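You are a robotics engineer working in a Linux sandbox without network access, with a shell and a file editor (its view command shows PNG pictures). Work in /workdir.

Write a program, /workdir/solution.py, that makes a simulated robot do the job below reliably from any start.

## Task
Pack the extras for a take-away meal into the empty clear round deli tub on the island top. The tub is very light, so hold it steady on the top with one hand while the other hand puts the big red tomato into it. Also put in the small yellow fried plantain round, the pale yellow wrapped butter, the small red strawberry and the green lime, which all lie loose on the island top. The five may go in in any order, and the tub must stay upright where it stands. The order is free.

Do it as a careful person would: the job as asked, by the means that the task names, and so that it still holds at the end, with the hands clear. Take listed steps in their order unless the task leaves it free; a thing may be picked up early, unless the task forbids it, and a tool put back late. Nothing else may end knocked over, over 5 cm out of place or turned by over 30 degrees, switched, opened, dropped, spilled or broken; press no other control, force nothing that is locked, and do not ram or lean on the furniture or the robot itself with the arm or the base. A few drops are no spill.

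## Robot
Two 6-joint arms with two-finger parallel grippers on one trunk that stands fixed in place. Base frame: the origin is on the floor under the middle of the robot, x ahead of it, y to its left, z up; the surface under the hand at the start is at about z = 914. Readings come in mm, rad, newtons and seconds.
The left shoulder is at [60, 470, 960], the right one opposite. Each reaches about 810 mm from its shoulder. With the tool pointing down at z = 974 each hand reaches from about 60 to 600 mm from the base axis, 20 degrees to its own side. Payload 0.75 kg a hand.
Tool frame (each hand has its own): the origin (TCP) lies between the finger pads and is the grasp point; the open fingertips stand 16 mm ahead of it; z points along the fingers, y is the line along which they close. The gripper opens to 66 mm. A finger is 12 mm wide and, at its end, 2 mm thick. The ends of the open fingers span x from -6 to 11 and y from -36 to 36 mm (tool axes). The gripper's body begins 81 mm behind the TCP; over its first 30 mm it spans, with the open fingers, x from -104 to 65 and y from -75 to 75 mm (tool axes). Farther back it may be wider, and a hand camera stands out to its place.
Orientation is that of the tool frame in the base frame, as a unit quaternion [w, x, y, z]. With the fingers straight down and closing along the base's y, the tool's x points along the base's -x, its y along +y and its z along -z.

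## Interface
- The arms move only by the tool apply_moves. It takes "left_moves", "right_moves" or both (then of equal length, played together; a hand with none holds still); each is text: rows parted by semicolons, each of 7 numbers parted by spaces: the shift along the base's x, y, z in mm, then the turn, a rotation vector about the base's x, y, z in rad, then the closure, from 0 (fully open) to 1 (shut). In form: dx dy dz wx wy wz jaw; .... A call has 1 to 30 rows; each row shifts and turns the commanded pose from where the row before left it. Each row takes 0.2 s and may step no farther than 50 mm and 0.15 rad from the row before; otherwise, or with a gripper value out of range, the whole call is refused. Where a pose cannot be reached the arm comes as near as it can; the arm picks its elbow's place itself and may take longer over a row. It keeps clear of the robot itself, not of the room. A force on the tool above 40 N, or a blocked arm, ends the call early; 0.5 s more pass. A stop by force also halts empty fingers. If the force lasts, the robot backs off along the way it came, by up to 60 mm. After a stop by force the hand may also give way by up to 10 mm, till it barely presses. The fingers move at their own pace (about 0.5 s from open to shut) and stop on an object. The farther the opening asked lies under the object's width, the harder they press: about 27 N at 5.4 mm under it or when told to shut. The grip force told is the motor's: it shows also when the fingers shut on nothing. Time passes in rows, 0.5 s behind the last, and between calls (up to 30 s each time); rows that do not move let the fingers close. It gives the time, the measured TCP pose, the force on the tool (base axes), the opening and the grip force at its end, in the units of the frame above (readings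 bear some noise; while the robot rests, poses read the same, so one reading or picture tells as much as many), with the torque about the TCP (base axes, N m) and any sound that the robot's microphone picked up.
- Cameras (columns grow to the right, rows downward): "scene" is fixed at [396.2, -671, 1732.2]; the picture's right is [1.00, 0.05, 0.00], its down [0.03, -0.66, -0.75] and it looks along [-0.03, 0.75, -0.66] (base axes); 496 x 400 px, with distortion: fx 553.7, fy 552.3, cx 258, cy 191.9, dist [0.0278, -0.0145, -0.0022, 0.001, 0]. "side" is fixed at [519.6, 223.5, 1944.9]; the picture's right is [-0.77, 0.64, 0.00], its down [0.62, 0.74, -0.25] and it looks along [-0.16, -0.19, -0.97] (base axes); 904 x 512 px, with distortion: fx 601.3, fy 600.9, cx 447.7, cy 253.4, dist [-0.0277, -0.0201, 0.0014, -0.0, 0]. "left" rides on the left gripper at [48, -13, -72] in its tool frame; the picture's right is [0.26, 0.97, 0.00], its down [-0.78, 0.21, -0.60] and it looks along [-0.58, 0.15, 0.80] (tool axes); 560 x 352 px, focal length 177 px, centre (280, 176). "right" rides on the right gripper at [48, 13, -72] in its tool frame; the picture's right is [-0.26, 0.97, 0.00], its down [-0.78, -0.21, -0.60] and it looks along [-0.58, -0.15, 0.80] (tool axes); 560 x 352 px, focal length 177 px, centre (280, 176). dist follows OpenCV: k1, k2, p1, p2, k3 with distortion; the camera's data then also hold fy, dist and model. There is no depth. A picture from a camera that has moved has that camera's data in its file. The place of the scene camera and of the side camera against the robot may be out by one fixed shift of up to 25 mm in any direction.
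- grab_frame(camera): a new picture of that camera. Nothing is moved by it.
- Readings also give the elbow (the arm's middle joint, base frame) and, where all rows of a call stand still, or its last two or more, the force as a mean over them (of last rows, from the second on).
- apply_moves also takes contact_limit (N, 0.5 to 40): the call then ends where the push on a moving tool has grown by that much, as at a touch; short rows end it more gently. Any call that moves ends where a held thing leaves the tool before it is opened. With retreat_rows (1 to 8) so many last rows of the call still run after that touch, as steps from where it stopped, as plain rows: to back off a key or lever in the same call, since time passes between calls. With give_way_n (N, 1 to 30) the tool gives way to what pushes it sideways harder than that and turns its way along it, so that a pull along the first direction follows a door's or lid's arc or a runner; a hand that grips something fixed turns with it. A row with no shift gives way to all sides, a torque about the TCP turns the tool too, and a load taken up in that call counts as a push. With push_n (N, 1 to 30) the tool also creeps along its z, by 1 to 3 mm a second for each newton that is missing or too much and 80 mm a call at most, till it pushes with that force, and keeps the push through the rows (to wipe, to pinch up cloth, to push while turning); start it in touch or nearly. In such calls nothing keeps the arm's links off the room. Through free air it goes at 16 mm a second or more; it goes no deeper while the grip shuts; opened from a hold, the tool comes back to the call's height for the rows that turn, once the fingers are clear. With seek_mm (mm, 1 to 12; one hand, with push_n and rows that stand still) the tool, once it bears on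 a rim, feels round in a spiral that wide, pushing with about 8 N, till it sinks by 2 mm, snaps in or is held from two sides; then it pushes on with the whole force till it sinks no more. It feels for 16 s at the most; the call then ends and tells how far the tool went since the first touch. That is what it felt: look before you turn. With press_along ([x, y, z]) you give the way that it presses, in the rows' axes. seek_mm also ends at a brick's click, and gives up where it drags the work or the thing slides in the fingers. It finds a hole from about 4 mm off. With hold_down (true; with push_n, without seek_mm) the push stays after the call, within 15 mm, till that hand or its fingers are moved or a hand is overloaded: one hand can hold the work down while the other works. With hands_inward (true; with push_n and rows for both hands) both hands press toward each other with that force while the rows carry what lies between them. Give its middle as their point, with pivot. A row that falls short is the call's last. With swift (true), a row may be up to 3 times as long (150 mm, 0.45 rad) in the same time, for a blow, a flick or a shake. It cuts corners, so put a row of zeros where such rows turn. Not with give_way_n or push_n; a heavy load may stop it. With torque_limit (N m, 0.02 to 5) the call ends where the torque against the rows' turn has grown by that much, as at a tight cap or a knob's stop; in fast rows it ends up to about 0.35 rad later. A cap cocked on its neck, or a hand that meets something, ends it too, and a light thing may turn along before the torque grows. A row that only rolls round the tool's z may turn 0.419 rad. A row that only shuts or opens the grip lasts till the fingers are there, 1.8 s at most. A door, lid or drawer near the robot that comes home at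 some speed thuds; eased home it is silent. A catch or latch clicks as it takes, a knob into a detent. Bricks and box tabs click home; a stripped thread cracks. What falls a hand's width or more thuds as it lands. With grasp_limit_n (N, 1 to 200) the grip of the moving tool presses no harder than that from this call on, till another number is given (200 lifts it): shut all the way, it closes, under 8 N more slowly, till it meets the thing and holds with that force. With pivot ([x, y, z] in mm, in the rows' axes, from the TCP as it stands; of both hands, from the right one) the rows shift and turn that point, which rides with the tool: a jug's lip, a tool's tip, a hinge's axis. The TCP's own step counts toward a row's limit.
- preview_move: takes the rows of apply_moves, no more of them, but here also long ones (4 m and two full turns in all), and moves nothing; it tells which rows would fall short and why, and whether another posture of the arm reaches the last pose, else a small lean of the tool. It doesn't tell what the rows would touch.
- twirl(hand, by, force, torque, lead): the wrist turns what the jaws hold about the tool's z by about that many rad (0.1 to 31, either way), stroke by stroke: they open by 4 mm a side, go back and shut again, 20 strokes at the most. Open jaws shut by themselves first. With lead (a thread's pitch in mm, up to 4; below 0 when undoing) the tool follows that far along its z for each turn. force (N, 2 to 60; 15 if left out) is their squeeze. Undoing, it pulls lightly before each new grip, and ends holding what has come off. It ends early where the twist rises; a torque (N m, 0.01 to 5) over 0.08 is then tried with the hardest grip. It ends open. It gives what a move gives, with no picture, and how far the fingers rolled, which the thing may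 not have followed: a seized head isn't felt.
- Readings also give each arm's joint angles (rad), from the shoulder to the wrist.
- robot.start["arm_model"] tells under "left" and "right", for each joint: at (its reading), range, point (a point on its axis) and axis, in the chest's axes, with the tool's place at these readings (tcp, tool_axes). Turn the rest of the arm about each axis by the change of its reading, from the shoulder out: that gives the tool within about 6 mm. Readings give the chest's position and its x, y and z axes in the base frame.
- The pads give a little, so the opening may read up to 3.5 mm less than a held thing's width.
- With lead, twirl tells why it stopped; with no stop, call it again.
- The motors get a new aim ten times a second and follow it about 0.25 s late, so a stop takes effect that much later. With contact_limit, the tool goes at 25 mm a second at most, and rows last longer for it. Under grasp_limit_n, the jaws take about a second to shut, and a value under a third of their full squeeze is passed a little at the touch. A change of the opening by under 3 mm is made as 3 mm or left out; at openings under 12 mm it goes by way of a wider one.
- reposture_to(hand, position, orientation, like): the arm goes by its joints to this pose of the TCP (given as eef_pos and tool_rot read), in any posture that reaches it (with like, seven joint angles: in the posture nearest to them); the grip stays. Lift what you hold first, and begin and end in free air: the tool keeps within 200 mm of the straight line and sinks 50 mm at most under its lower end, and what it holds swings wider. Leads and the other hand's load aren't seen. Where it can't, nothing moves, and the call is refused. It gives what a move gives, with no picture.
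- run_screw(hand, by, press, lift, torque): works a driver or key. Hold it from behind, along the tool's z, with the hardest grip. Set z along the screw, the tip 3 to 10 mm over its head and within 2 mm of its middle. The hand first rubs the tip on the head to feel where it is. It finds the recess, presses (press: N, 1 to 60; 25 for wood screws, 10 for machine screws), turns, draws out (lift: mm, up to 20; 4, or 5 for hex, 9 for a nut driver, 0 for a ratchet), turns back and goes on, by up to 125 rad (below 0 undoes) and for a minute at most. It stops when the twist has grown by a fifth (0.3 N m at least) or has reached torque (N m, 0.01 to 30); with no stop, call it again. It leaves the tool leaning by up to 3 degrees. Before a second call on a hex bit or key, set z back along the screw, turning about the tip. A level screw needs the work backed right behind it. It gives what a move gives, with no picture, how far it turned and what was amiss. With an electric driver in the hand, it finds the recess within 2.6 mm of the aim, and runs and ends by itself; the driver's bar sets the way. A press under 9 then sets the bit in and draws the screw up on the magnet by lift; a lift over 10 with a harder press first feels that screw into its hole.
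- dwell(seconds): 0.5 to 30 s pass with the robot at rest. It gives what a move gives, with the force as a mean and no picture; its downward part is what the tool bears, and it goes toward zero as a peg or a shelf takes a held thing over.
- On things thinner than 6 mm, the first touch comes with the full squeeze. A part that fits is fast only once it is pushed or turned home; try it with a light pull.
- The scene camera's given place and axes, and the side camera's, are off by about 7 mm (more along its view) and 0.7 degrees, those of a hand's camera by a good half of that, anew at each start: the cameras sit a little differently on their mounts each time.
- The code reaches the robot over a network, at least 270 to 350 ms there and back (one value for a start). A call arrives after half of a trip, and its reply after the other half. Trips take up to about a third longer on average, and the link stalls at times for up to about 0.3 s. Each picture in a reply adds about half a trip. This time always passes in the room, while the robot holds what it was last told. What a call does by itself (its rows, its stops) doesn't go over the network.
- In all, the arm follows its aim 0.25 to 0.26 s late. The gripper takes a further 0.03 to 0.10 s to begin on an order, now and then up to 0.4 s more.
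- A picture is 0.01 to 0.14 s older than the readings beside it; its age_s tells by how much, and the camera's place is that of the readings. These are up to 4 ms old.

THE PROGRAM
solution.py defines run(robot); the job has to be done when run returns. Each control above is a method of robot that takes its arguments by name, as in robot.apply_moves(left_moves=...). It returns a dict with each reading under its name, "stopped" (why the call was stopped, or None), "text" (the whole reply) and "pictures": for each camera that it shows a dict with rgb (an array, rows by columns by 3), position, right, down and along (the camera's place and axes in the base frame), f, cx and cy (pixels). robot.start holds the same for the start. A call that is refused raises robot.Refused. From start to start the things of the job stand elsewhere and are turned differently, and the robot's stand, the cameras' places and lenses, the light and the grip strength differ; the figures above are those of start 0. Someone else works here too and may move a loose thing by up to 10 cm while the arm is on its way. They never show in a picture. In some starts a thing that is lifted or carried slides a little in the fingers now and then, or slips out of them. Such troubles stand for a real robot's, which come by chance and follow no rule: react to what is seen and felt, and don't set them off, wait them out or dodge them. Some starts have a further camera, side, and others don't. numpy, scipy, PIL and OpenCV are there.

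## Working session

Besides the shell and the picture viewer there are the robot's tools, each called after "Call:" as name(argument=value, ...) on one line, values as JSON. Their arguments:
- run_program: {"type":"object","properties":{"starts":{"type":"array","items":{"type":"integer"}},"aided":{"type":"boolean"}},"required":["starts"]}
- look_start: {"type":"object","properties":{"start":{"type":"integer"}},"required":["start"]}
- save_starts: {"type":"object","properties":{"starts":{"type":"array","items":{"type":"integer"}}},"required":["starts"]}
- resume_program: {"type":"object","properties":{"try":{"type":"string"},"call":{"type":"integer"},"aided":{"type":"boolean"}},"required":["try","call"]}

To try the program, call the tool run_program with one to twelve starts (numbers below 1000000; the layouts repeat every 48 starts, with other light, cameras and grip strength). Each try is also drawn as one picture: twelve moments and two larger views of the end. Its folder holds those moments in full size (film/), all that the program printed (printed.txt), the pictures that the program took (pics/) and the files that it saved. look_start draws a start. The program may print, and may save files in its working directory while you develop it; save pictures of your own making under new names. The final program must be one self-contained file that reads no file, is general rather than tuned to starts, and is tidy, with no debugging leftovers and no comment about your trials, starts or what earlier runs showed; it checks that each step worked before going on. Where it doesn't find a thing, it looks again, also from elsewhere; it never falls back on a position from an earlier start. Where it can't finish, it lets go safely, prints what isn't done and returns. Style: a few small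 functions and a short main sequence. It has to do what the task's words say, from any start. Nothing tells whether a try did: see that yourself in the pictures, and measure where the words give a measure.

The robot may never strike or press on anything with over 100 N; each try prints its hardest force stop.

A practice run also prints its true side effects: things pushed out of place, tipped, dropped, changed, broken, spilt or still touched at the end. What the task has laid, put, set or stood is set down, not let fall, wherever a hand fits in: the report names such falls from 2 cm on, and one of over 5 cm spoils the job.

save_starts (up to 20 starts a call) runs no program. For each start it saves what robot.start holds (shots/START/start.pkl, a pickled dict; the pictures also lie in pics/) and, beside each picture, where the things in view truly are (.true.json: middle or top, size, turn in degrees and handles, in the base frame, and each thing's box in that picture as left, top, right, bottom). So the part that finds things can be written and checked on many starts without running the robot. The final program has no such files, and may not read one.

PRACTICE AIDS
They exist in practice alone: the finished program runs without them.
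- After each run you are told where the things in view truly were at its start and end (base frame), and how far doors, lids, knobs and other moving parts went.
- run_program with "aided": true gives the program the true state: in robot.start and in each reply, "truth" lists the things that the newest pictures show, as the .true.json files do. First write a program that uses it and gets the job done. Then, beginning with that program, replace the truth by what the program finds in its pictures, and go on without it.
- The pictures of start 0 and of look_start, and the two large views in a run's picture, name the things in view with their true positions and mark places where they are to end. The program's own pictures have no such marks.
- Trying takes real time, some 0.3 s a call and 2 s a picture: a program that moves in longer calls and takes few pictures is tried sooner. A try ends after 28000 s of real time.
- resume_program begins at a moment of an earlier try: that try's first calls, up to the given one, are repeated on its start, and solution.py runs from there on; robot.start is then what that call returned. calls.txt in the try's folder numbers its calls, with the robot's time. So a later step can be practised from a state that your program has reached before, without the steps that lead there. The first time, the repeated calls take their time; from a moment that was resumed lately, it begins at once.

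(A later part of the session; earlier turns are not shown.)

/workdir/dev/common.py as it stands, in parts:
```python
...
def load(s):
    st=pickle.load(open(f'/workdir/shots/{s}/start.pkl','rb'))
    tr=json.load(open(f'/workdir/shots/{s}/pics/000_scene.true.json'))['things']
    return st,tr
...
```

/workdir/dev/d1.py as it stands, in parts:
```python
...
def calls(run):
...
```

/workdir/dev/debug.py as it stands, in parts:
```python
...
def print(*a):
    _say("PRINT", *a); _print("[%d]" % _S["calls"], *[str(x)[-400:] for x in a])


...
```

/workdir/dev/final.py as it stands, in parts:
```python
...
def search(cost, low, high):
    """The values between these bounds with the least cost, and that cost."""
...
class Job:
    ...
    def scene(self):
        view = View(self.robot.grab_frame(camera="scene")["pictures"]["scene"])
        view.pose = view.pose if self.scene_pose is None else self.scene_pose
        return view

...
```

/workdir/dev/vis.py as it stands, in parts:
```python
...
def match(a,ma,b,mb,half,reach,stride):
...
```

```bash
cd /workdir/runs/039_start216196; ls pics | grep -c png; ls pics | grep scene | grep png | tr '\n' ' '; cat printed.txt; wc -l calls.txt; sed -n 1,5p calls.txt | cut -c1-200; cat /workdir/dev/e16.py; cat /workdir/dev/debug.py
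```

```text
65
000_scene.png 001_scene.png 029_scene.png 059_scene.png 073_scene.png 089_scene.png 092_scene.png 109_scene.png 145_scene.png 148_scene.png 170_scene.png 184_scene.png 187_scene.png 199_scene.png 212_scene.png 232_scene.png 237_scene.png 248_scene.png 259_scene.png 261_scene.png 247 calls.txt
1 0.4 s grab_frame
2 4.0 s apply_moves
3 4.3 s grab_frame
4 7.3 s apply_moves
5 7.6 s grab_frame
# where the tub moves: per step, from aided logs
import pickle,sys,glob,re,numpy as np
from collections import defaultdict
S=defaultdict(list); tot=[]
for run in sorted(sum([glob.glob('/workdir/runs/'+a+'*') for a in sys.argv[1:]],[])):
    start,C=pickle.load(open(run+'/calls.pkl','rb')); L=open(run+'/log.txt').read().split('\n')
    num=lambda l:int(re.match(r'\[ *(\d+)',l).group(1))
    marks=[]; food=''
    for l in L:
        if '== pack' in l: food=l.split()[-1]
        if '-- ' in l or '== ' in l: marks.append((num(l),food[:4]+':'+l.split(']',1)[1].split()[1]))
    P=np.array([c[3]['deli tub']['centre'][:2] for c in C]); out=''
    # truth is renewed with pictures; count a shift to the step before the look that shows it
    for (n,name),(m,nxt) in zip(marks,marks[1:]+[(len(C),'')]):
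        if any(k in name for k in('put_in','tuck_in','hold_tub')):
            if 'hold_tub' in name: continue
            if name.startswith('toma') and 'put_in' in name: n=[a for a,b in marks if a<=n and 'pick' in b][-1]
            d=P[min(m+4,len(P)-1)]-P[max(n-1,0)]; S[name].append(d)
            if np.hypot(*d)>4: out+=' %s(%d,%d)'%(name,*d)
    t=P[-1]-P[0]; tot.append((np.hypot(*t),run.split('/')[-1].replace('start',''),out))
for t in sorted(tot)[::-1][:14]: print('%.0f %s %s'%t)
for k,v in S.items(): v=np.array(v); print(k,len(v),'mean',v.mean(0).round(1),'mean len %.1f max %.0f'%(np.hypot(*v.T).mean(),np.hypot(*v.T).max()))


# ================================================================ development only
import pickle as _pickle, time as _time, traceback as _tb, functools as _ft
np.set_printoptions(precision=1, suppress=True, linewidth=220)
_CALLS = []
_T, _LOG, _S = {}, [], dict(calls=0, t=0, job=None)


class _Robot:
    def __init__(s, robot):
        s._r = robot; s.start = robot.start; s.Refused = robot.Refused; s._note(robot.start)

    def _note(s, reply):
        for t in reply.get("truth") or []:
            for key in ("deli tub", "tomato", "strawberry", "butter", "lime", "plantain"):
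                if key in t["name"]: _T[key] = t
        _S["t"] = reply.get("time_s", _S["t"])

    def __getattr__(s, name):
        def call(**k):
            _S["calls"] += 1
            reply = getattr(s._r, name)(**k); s._note(reply)
            _CALLS.append((name, k, {a: b for a, b in reply.items() if a not in ("pictures", "truth")}, dict(_T)))
            if name == "grab_frame" and k["camera"] != "scene" and _S["job"]:
                arm = [a for a in _S["job"].arms if a.side == k["camera"]][0]
                _S["creep"] = np.array(reply["pictures"][arm.side]["position"]) - (arm.read @ _S.setdefault("m" + arm.side, _S["m0"][arm.side]))[:3, 3]
            if reply.get("stopped"): _say("STOPPED", reply["stopped"][:150], *[(reply[s + "_eef_pos"], reply[s + "_contact_force"]) for s in ("left", "right") if s + "_moves" in k])
            for line in reply.get("text", "").split("\n"):
                if any(w in line.lower() for w in ("short", "sound", "thud", "heard", "itself")): _say("TEXT", line[:200])
            return reply
        return call


_OUT = open("log.txt", "w")
_print = print


def _say(*a): _print("[%3d %3.0fs]" % (_S["calls"], _S["t"]), *a, flush=True, file=_OUT)


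def print(*a):
    _say("PRINT", *a); _print("[%d]" % _S["calls"], *[str(x)[-400:] for x in a])


def _state(job):
    tub = np.array(_T["deli tub"]["centre"][:2]) if _T else None
    if job.tub is None: return
    out = "tub %s" % job.tub + ("" if tub is None else " err %s tilt %s" % (job.tub - tub, _T["deli tub"]["tilt"]))
    for f in job.foods:
        if f.frame is None: out += " | %s None" % f.name[:4]; continue
        out += " | %s " % f.name[:4]
        if f.packed: out += "IN%s" % np.round(f.frame[:3, 3] - [*job.tub, TOP])
        if f.name in _T:
            c = np.array(_T[f.name]["centre"])
            out += ("true%s" % (c - [*tub, TOP])) if f.packed else "e%s" % np.round(f.frame[:3, 3] - c)
        elif not f.packed: out += "%s" % np.round(f.frame[:3, 3])
    _say(out)


def _wrap(cls, name, before=None, after=None):
    plain = getattr(cls, name)

    @_ft.wraps(plain)
    def call(*a, **k):
        if before: before(*a, **k)
        result = plain(*a, **k)
        if after: after(result, *a, **k)
        return result
    setattr(cls, name, call)


def _names(a): return [getattr(x, "side", None) or getattr(x, "name", "") for x in a]


def _keep(view, tag):
    job = _S["job"]
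    _LOG.append(dict(tag=tag, call=_S["calls"], rgb=cv2.imencode(".png", view.rgb)[1], lens=view.lens, view=view, truth=dict(_T),
                     hands=[(a.pose, a.width, a.load and a.load.name, a.grip, a.mount) for a in job.arms] if job else None,
                     foods={f.name: (None if f.frame is None else f.frame.copy(), f.packed) for f in job.foods} if job else None,
                     tub=job and job.tub))


def _settle():
    for entry in _LOG:
        if "view" in entry: entry["pose"] = entry.pop("view").pose


_wrap(Job, "__init__", after=lambda r, job, robot: _S.update(job=job, m0={a.side: np.linalg.inv(a.read) @ View(robot.start["pictures"][a.side]).pose for a in job.arms}))
for _n in ("pack", "pick", "set_down", "hold_tub", "put_in", "check_packed", "free_hands", "tuck_in"):
    if hasattr(Job, _n): _wrap(Job, _n, before=lambda job, *a, n=_n, **k: (_settle(), _say("==" if n in ("pack", "free_hands") else "--", n, *_names(a))))
for _n in ("survey", "check_packed"):
    _wrap(Job, _n, after=lambda r, job, *a: _state(job))
_wrap(Job, "scene", after=lambda v, job: _keep(v, "scene"))
_wrap(Arm, "snap", after=lambda v, arm: _keep(v, arm.side))
_wrap(Job, "survey", before=lambda job, s: _say("== survey"),
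      after=lambda r, job, s: _S.setdefault("top", (np.float16(job.top.grey), np.float16(job.top.weight), job.top.bare, job.scene_pose)))
_wrap(TopMap, "place", after=lambda r, top, view, *a: None if r else _say("NOT PLACED"))
_wrap(Arm, "trust", before=lambda arm, view: _S.update(e=arm.error),
      after=lambda r, arm, view: _say("   look", arm.side, "jump", arm.error[:3, 3] - _S["e"][:3, 3], np.degrees(turn_of(_S["e"][:3, :3].T @ arm.error[:3, :3]))))
_wrap(Arm, "lower", after=lambda r, arm, target, *a: _say("   lowered", arm.side, target[:3, 3] - [*_S["job"].tub, TOP], "ang", np.degrees(tool_angles(target[:3, :3])).round(), "err", arm.pose[:3, 3] - target[:3, 3], np.degrees(turn_of(arm.pose[:3, :3] @ target[:3, :3].T)), "F %.0f" % np.linalg.norm(_CALLS[-1][2][arm.side + "_contact_force"]),
      *(["load", (arm.pose @ arm.grip)[:3, 3] - [*_S["job"].tub, TOP], "true", np.array(_T[arm.load.name]["centre"]) - [*_T["deli tub"]["centre"][:2], TOP] if _T else ""] if arm.load else [])))
_wrap(Arm, "open_to", after=lambda r, arm, w: w < 66 and _say("   jaw", arm.side, "%.1f" % w, "->", arm.width, _CALLS[-1][2][arm.side + "_grasp_force"]))
_wrap(Job, "follow", after=lambda r, job, f, views: _say("   follow", f.name, "moved %.1f agree %.2f" % (r, f.agreement(f.frame, views)), f.frame[:3, 3] - (_T[f.name]["centre"] if _T else 0)))
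_wrap(Job, "find_tub", after=lambda r, job, views, *a: _say("   tub moved %.1f" % r, job.tub - (_T["deli tub"]["centre"][:2] if _T else 0), "tilt", _T and (_T["deli tub"]["tilt"], _T["deli tub"]["yaw"], _T["deli tub"]["centre"]),
      ["%.1f/%.1f" % (e[tuple(np.int32(job.tub - [MAP_X, MAP_Y]))], e.max()) for e in _S.pop("ev")]))
_plain_evidence = tub_evidence


def tub_evidence(*a):
    e = _plain_evidence(*a); _S.setdefault("ev", []).append(e); return e


_plain_run = run


def run(robot):
    t0 = _time.time()
    try:
        _plain_run(_Robot(robot))
    except Exception:
        print(_tb.format_exc())
    _settle()
    _say("end; cpu %.0f real %.0f" % (_time.process_time(), _time.time() - t0))
    _pickle.dump((_LOG, _S.get("top")), open("log.pkl", "wb"))
    _pickle.dump((robot.start, _CALLS), open("calls.pkl", "wb"))

_wrap(Arm, "move", after=lambda r, arm, t, pace=30, fine=False: pace <= 20 and _say("     moved err", arm.pose[:3, 3] - t[:3, 3], "slack", arm.slack))
_wrap(Food, "agreement", after=lambda r, f, frame, views: len(views) == 1 and _say("   between %.2f" % r))

_wrap(Arm, "move", after=lambda r, arm, t, pace=30, fine=False: pace == 7 and not arm.load and arm.width < 20 and _T and _say("     PRESS tip %.0f" % (placed(arm.pose, np.array([[0, 0, 16.]]))[0, 2] - TOP), "F", np.array(_CALLS[-1][2][arm.side + "_contact_force"])))
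```

```bash
cd /workdir/runs/039_start216196; python3 - <<'E'
import cv2,glob,numpy as np
fs=sorted(glob.glob('pics/*scene.png'))
last=cv2.imread(fs[-1]); 
hsv=cv2.cvtColor(last,cv2.COLOR_BGR2HSV)
m=((hsv[...,0]<8)|(hsv[...,0]>172))&(hsv[...,1]>140)&(hsv[...,2]>80)
n,l,st,c=cv2.connectedComponentsWithStats(np.uint8(m)); print(st[1:][st[1:,4]>30],c[1:][st[1:,4]>30])
g=(hsv[...,0]>30)&(hsv[...,0]<60)&(hsv[...,1]>100)
n,l,st,c=cv2.connectedComponentsWithStats(np.uint8(g)); k=1+st[1:,4].argmax(); u,v=map(int,c[k]); print(u,v)
T=[]
for f in fs:
    im=cv2.imread(f)[v-35:v+55,u-45:u+45]; im=cv2.resize(im,None,fx=3.2,fy=3.2,interpolation=cv2.INTER_CUBIC)
    cv2.putText(im,f[5:8],(4,18),0,.6,(0,0,255),2); cv2.drawMarker(im,(144,144),(255,0,0),0,14,1); T.append(im)
cv2.imwrite('/tmp/m.png',np.vstack([np.hstack(T[i:i+5]) for i in range(0,20,5)]))
E
```

```text
[] []
297 267
```

View /tmp/m.png

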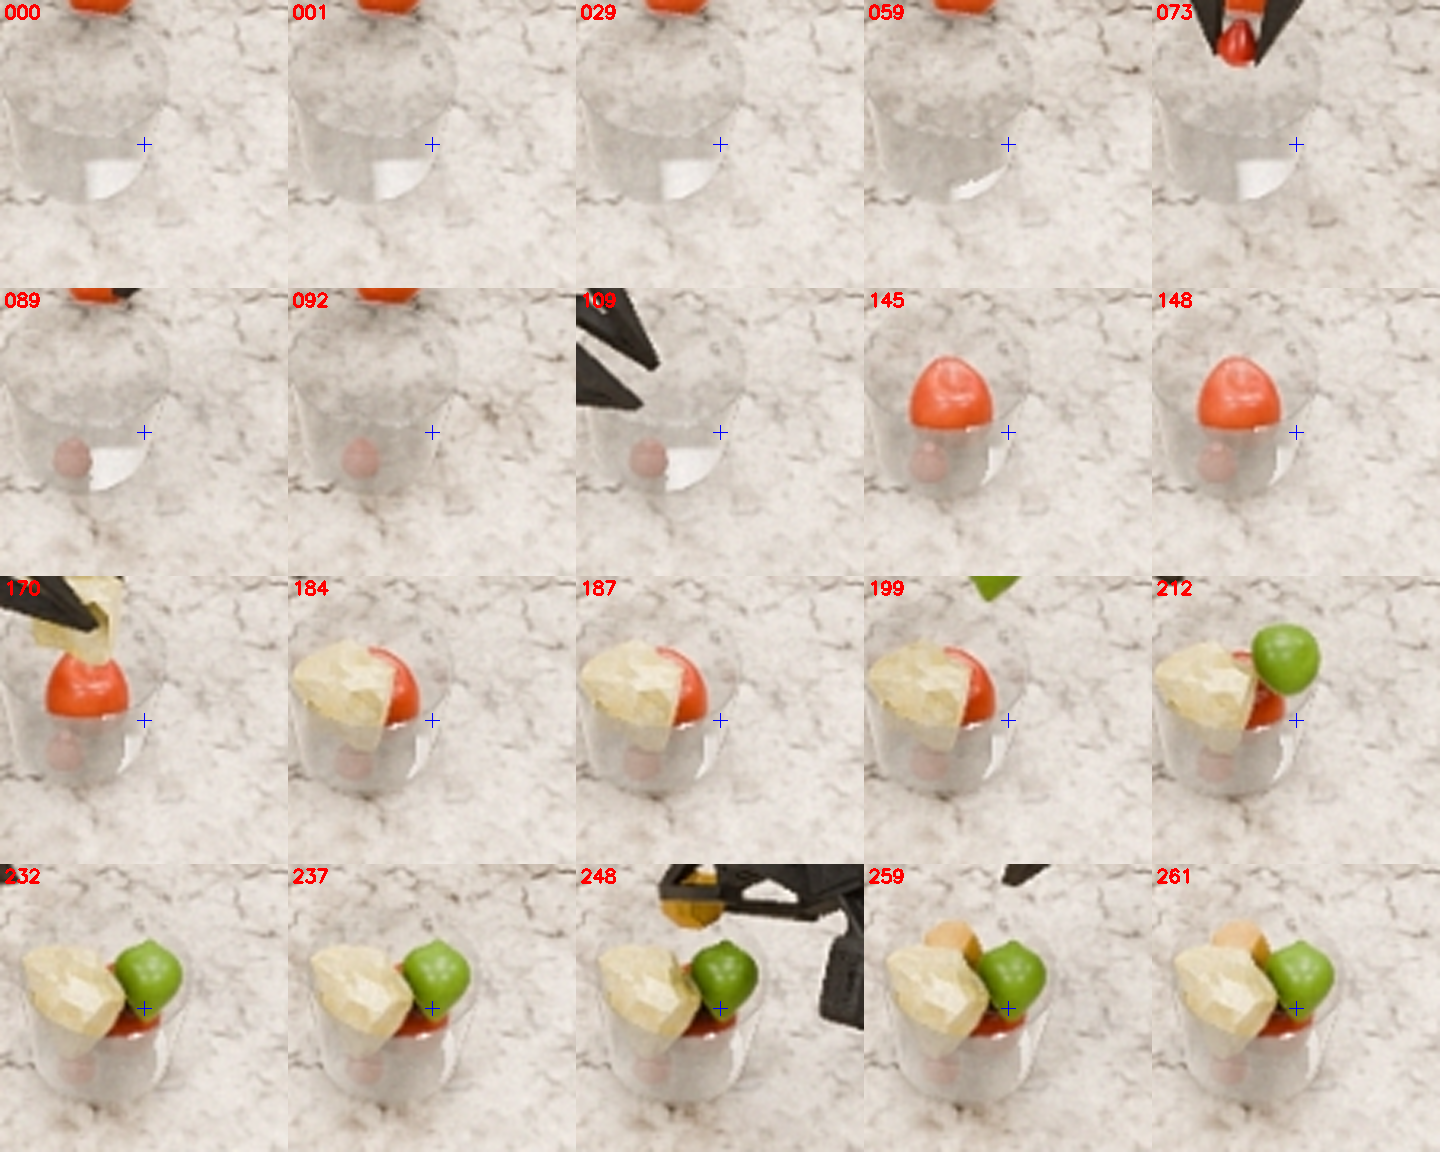

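```bash
cd /workdir/dev; python3 e16.py 03[3-8] 040; cat > e17.py <<'E'
# tub shift per step in the axes of the working hand (along its lean / from the shoulder / toward the food)
import pickle,sys,glob,re,numpy as np
from collections import defaultdict
np.set_printoptions(precision=1,suppress=True,linewidth=200)
S=defaultdict(list)
for run in sorted(sum([glob.glob('/workdir/runs/'+a+'*') for a in sys.argv[1:]],[])):
    try: start,C=pickle.load(open(run+'/calls.pkl','rb'))
    except Exception: continue
    if not C[-1][3]: continue
    L=open(run+'/log.txt').read().split('\n')
    num=lambda l:int(re.match(r'\[ *(\d+)',l).group(1))
    P=np.array([c[3]['deli tub']['centre'][:2] for c in C]); food=''
    for k,l in enumerate(L):
        if '== pack' in l: food=l.split()[-1]
        if '-- put_in' in l or '-- tuck_in' in l:
            kind=l.split('--')[1].split()[0]; side=l.split('--')[1].split()[1]
            low=None
            for j in range(k+1,len(L)):
                if 'lowered' in L[j] and low is None: low=L[j]
                if '--' in L[j] or '==' in L[j] or not L[j]: break
            if not low or not L[j]: continue
            v=[np.array(x.split(),float) for x in re.findall(r'\[([-\d. ]+)\]',low)]
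            d=P[min(num(L[j])+4,len(P)-1)]-P[num(l)-1]
            u=v[1][:2]/max(np.hypot(*v[1][:2]),1e-6)
            w=P[num(l)]-[60,470 if side=='left' else -470]; w/=np.hypot(*w)
            f=np.array(C[min(num(L[j])+4,len(P)-1)][3][food]['centre'][:2])-P[min(num(L[j])+4,len(P)-1)]; f/=np.hypot(*f)
            S[food[:4]+kind].append([np.hypot(*d),d@u,u[0]*d[1]-u[1]*d[0],d@w,d@f,np.hypot(*v[1][:2]),v[2][2],float(re.search(r'F (\d+)',low).group(1))])
print('len alonglean across fromshoulder towardfood lean errz F')
for k,v in S.items():
    v=np.array(v); print(k,len(v),'mean',v.mean(0),'sd',v.std(0))
    for r in v[np.argsort(-v[:,0])[:5]]: print('     ',r)
E
python3 e17.py 03[3-8] 040
```

```text
28 037_180  butt:put_in(10,-16) lime:put_in(4,-4) lime:tuck_in(6,5)
18 034_196  toma:put_in(2,-4) butt:put_in(4,-7) lime:put_in(6,-2)
16 040_193689  butt:put_in(7,5) lime:put_in(5,6)
15 038_324  toma:put_in(-3,-5) butt:put_in(1,-8) plan:tuck_in(5,0)
15 038_308  toma:put_in(0,-6) plan:put_in(-8,0)
15 038_277  butt:put_in(-2,-9)
15 034_214  butt:put_in(2,4)
14 038_356  toma:put_in(-7,-7)
14 037_200  butt:put_in(-4,1) lime:put_in(-8,7)
14 037_148  toma:put_in(-6,0) butt:put_in(10,-5) lime:tuck_in(6,1)
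13 040_310  toma:put_in(-7,0) plan:put_in(-5,2)
13 037_212  toma:put_in(0,-5) plan:put_in(-4,-5) plan:tuck_in(1,-5)
13 037_214  toma:put_in(4,-5) butt:put_in(3,-5) plan:put_in(4,-2)
13 034_170  butt:put_in(4,-2) plan:tuck_in(4,3)
stra:put_in 38 mean [0.7 0.2] mean len 1.1 max 4
toma:put_in 38 mean [-0.9 -1.4] mean len 4.4 max 10
butt:put_in 39 mean [ 1.5 -1.6] mean len 4.5 max 19
lime:put_in 38 mean [ 0.1 -0.4] mean len 2.6 max 11
lime:tuck_in 15 mean [1.3 1.4] mean len 3.0 max 8
plan:put_in 38 mean [-0.5 -0.6] mean len 1.4 max 8
plan:tuck_in 27 mean [1.1 0.5] mean len 2.8 max 9
:tuck_in 2 mean [ 6. -1.] mean len 7.8 max 8
toma:tuck_in 1 mean [-1.  0.] mean len 1.0 max 1Traceback (most recent call last):
  File "/workdir/dev/e17.py", line 26, in <module>
    f=np.array(C[min(num(L[j])+4,len(P)-1)][3][food]['centre'][:2])-P[min(num(L[j])+4,len(P)-1)]; f/=np.hypot(*f)
               ~~~~~~~~~~~~~~~~~~~~~~~~~~~~~~~^^^^^^
KeyError: ''
```

```bash
cd /workdir/dev; sed -i "s/if not low or not L\[j\]: continue/if not low or not L[j] or not food: continue/" e17.py; python3 e17.py 03[3-8] 040
```

```text
len alonglean across fromshoulder towardfood lean errz F
straput_in 38 mean [ 1.1  0.7  0.3  0.5  0.8 27.6 -0.2 17. ] sd [ 1.3  1.1  1.   0.9  1.1 12.2  1.8  5. ]
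      [ 4.5  4.3  1.3  1.3  4.3 18.2 -0.8 19. ]
      [ 3.6  2.6 -2.5  3.5  2.4 18.2  0.1 14. ]
      [ 3.2  2.1  2.4  1.5  2.  19.7 -3.1 26. ]
      [ 3.2  2.2  2.2  1.7  2.4 20.1  2.2 18. ]
      [ 3.2  2.6  1.9  2.   2.6 19.9  1.1 15. ]
tomaput_in 38 mean [ 2.2 -1.  -0.1 -0.7  0.2 25.9  1.3 18. ] sd [ 2.   2.1  1.9  1.7  1.9 10.9  1.6  6.8]
      [ 9.2 -9.2  1.  -3.2 -0.4 18.1  2.2 14. ]
      [ 6.7 -5.6  3.7  2.5 -6.7 26.4 -0.1  8. ]
      [ 6.7 -2.7 -6.1 -6.5 -3.8 19.   7.8 21. ]
      [ 5.4 -3.5  4.1 -1.5  5.  28.2  2.   7. ]
      [ 4.5 -3.9  2.2 -1.   0.9 22.  -0.1 22. ]
buttput_in 36 mean [ 4.6 -0.7 -2.  -0.3  4.  51.4  0.1 17.2] sd [4.  1.9 5.4 3.  4.  7.5 1.6 4.9]
      [ 18.9  -7.2 -17.4  -5.7  18.7  65.2  -1.2  29. ]
      [ 11.7  -0.9 -11.7   3.4  11.5  47.8   0.5  18. ]
      [ 11.2   1.7 -11.1   1.9   8.1  50.2  -2.7  17. ]
      [ 9.2  0.7 -9.2  4.7  8.7 61.7  2.3 11. ]
      [ 8.6 -1.6  8.5  2.2  8.4 43.   0.7 13. ]
limeput_in 38 mean [ 2.6 -0.1 -0.4 -0.1 -0.5 44.5  0.5 19.3] sd [ 2.5  2.4  2.6  2.5  2.7 16.   1.9  6.2]
      [ 10.6   0.1  10.6  -0.1 -10.3  46.1   0.6  23. ]
      [ 7.8  7.6 -2.   7.7  4.5 25.8  0.3 19. ]
      [ 7.8  7.8 -0.7  7.8 -7.2 54.6  0.2 31. ]
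      [ 6.3  1.7 -6.1  2.1 -0.3 44.7  2.  15. ]
      [ 6.1 -4.2 -4.4 -5.5  0.  39.7  4.2  2. ]
limetuck_in 15 mean [ 3.   2.   0.   1.9 -0.2 42.2 10.3 13.8] sd [ 2.6  2.6  2.1  2.7  2.9 18.   7.8  7.2]
      [ 8.1  7.6 -2.8  7.5 -8.  54.7 -1.8 23. ]
      [ 7.8  7.6 -1.7  7.7 -3.4 57.  17.8  6. ]
      [ 6.1  4.4 -4.2  4.5 -0.2 42.2  1.7  6. ]
      [ 6.1  4.2  4.4  4.1  6.  42.8 25.2 18. ]
      [ 3.2 -0.4  3.1 -1.3  2.5  2.2 12.4  7. ]
planput_in 38 mean [ 1.4  0.1 -0.3 -0.  -0.9 43.2 -0.2 16.7] sd [ 2.   1.2  2.1  1.7  1.8 12.4  1.6  4.4]
      [ 8.  -3.8  7.  -5.8 -6.8 61.3  1.2 25. ]
      [ 6.4  1.8 -6.1  0.1 -5.4 59.6 -1.3 20. ]
      [ 5.4 -2.5 -4.8  1.6 -4.4 31.1  1.2 25. ]
      [ 5.4  2.1 -4.9 -5.  -5.  38.2 -0.7 18. ]
      [ 4.5  3.3  3.   4.3 -4.2 33.2 -1.5 11. ]
plantuck_in 27 mean [ 2.8  1.1  0.5  1.1  1.  29.3 13.7 14.3] sd [ 2.6  2.3  2.6  2.4  3.2 16.2 10.7  6.6]
      [ 9.2  7.6  5.3  8.   9.  53.1  5.2  5. ]
      [ 9.2  0.6  9.2  0.2  9.2 20.  -0.5 24. ]
      [ 6.3  5.5 -3.1  5.6 -5.4 31.1 -0.5 15. ]
      [ 5.1  5.  -1.1  4.  -0.1 59.1 23.2 13. ]
      [ 5.  -1.8 -4.7 -1.5 -4.  47.2 13.4 24. ]
tomatuck_in 1 mean [ 1.   0.   0.  -0.8  0.9  0.  16.2  9. ] sd [0. 0. 0. 0. 0. 0. 0. 0.]
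      [ 1.   0.   0.  -0.8  0.9  0.  16.2  9. ]
```

```bash
cd /workdir; md5sum solution.py dev/final_039.py; python3 -c "
import random,os,re
used={int(re.search(r'start(\d+)',d).group(1)) for d in os.listdir('runs') if 'start' in d}
r=random.SystemRandom(); s=[]
while len(s)<12:
    n=r.randrange(1000,1000000)
    if n not in used: s.append(n)
print(s,[n%48 for n in s])"
```

```text
2cdc852157c71c39fedac4e20026e339  solution.py
2cdc852157c71c39fedac4e20026e339  dev/final_039.py
[447783, 962057, 629897, 572307, 170762, 791253, 917865, 374495, 435763, 668643, 882471, 657312] [39, 41, 41, 3, 26, 21, 9, 47, 19, 3, 39, 0]
```

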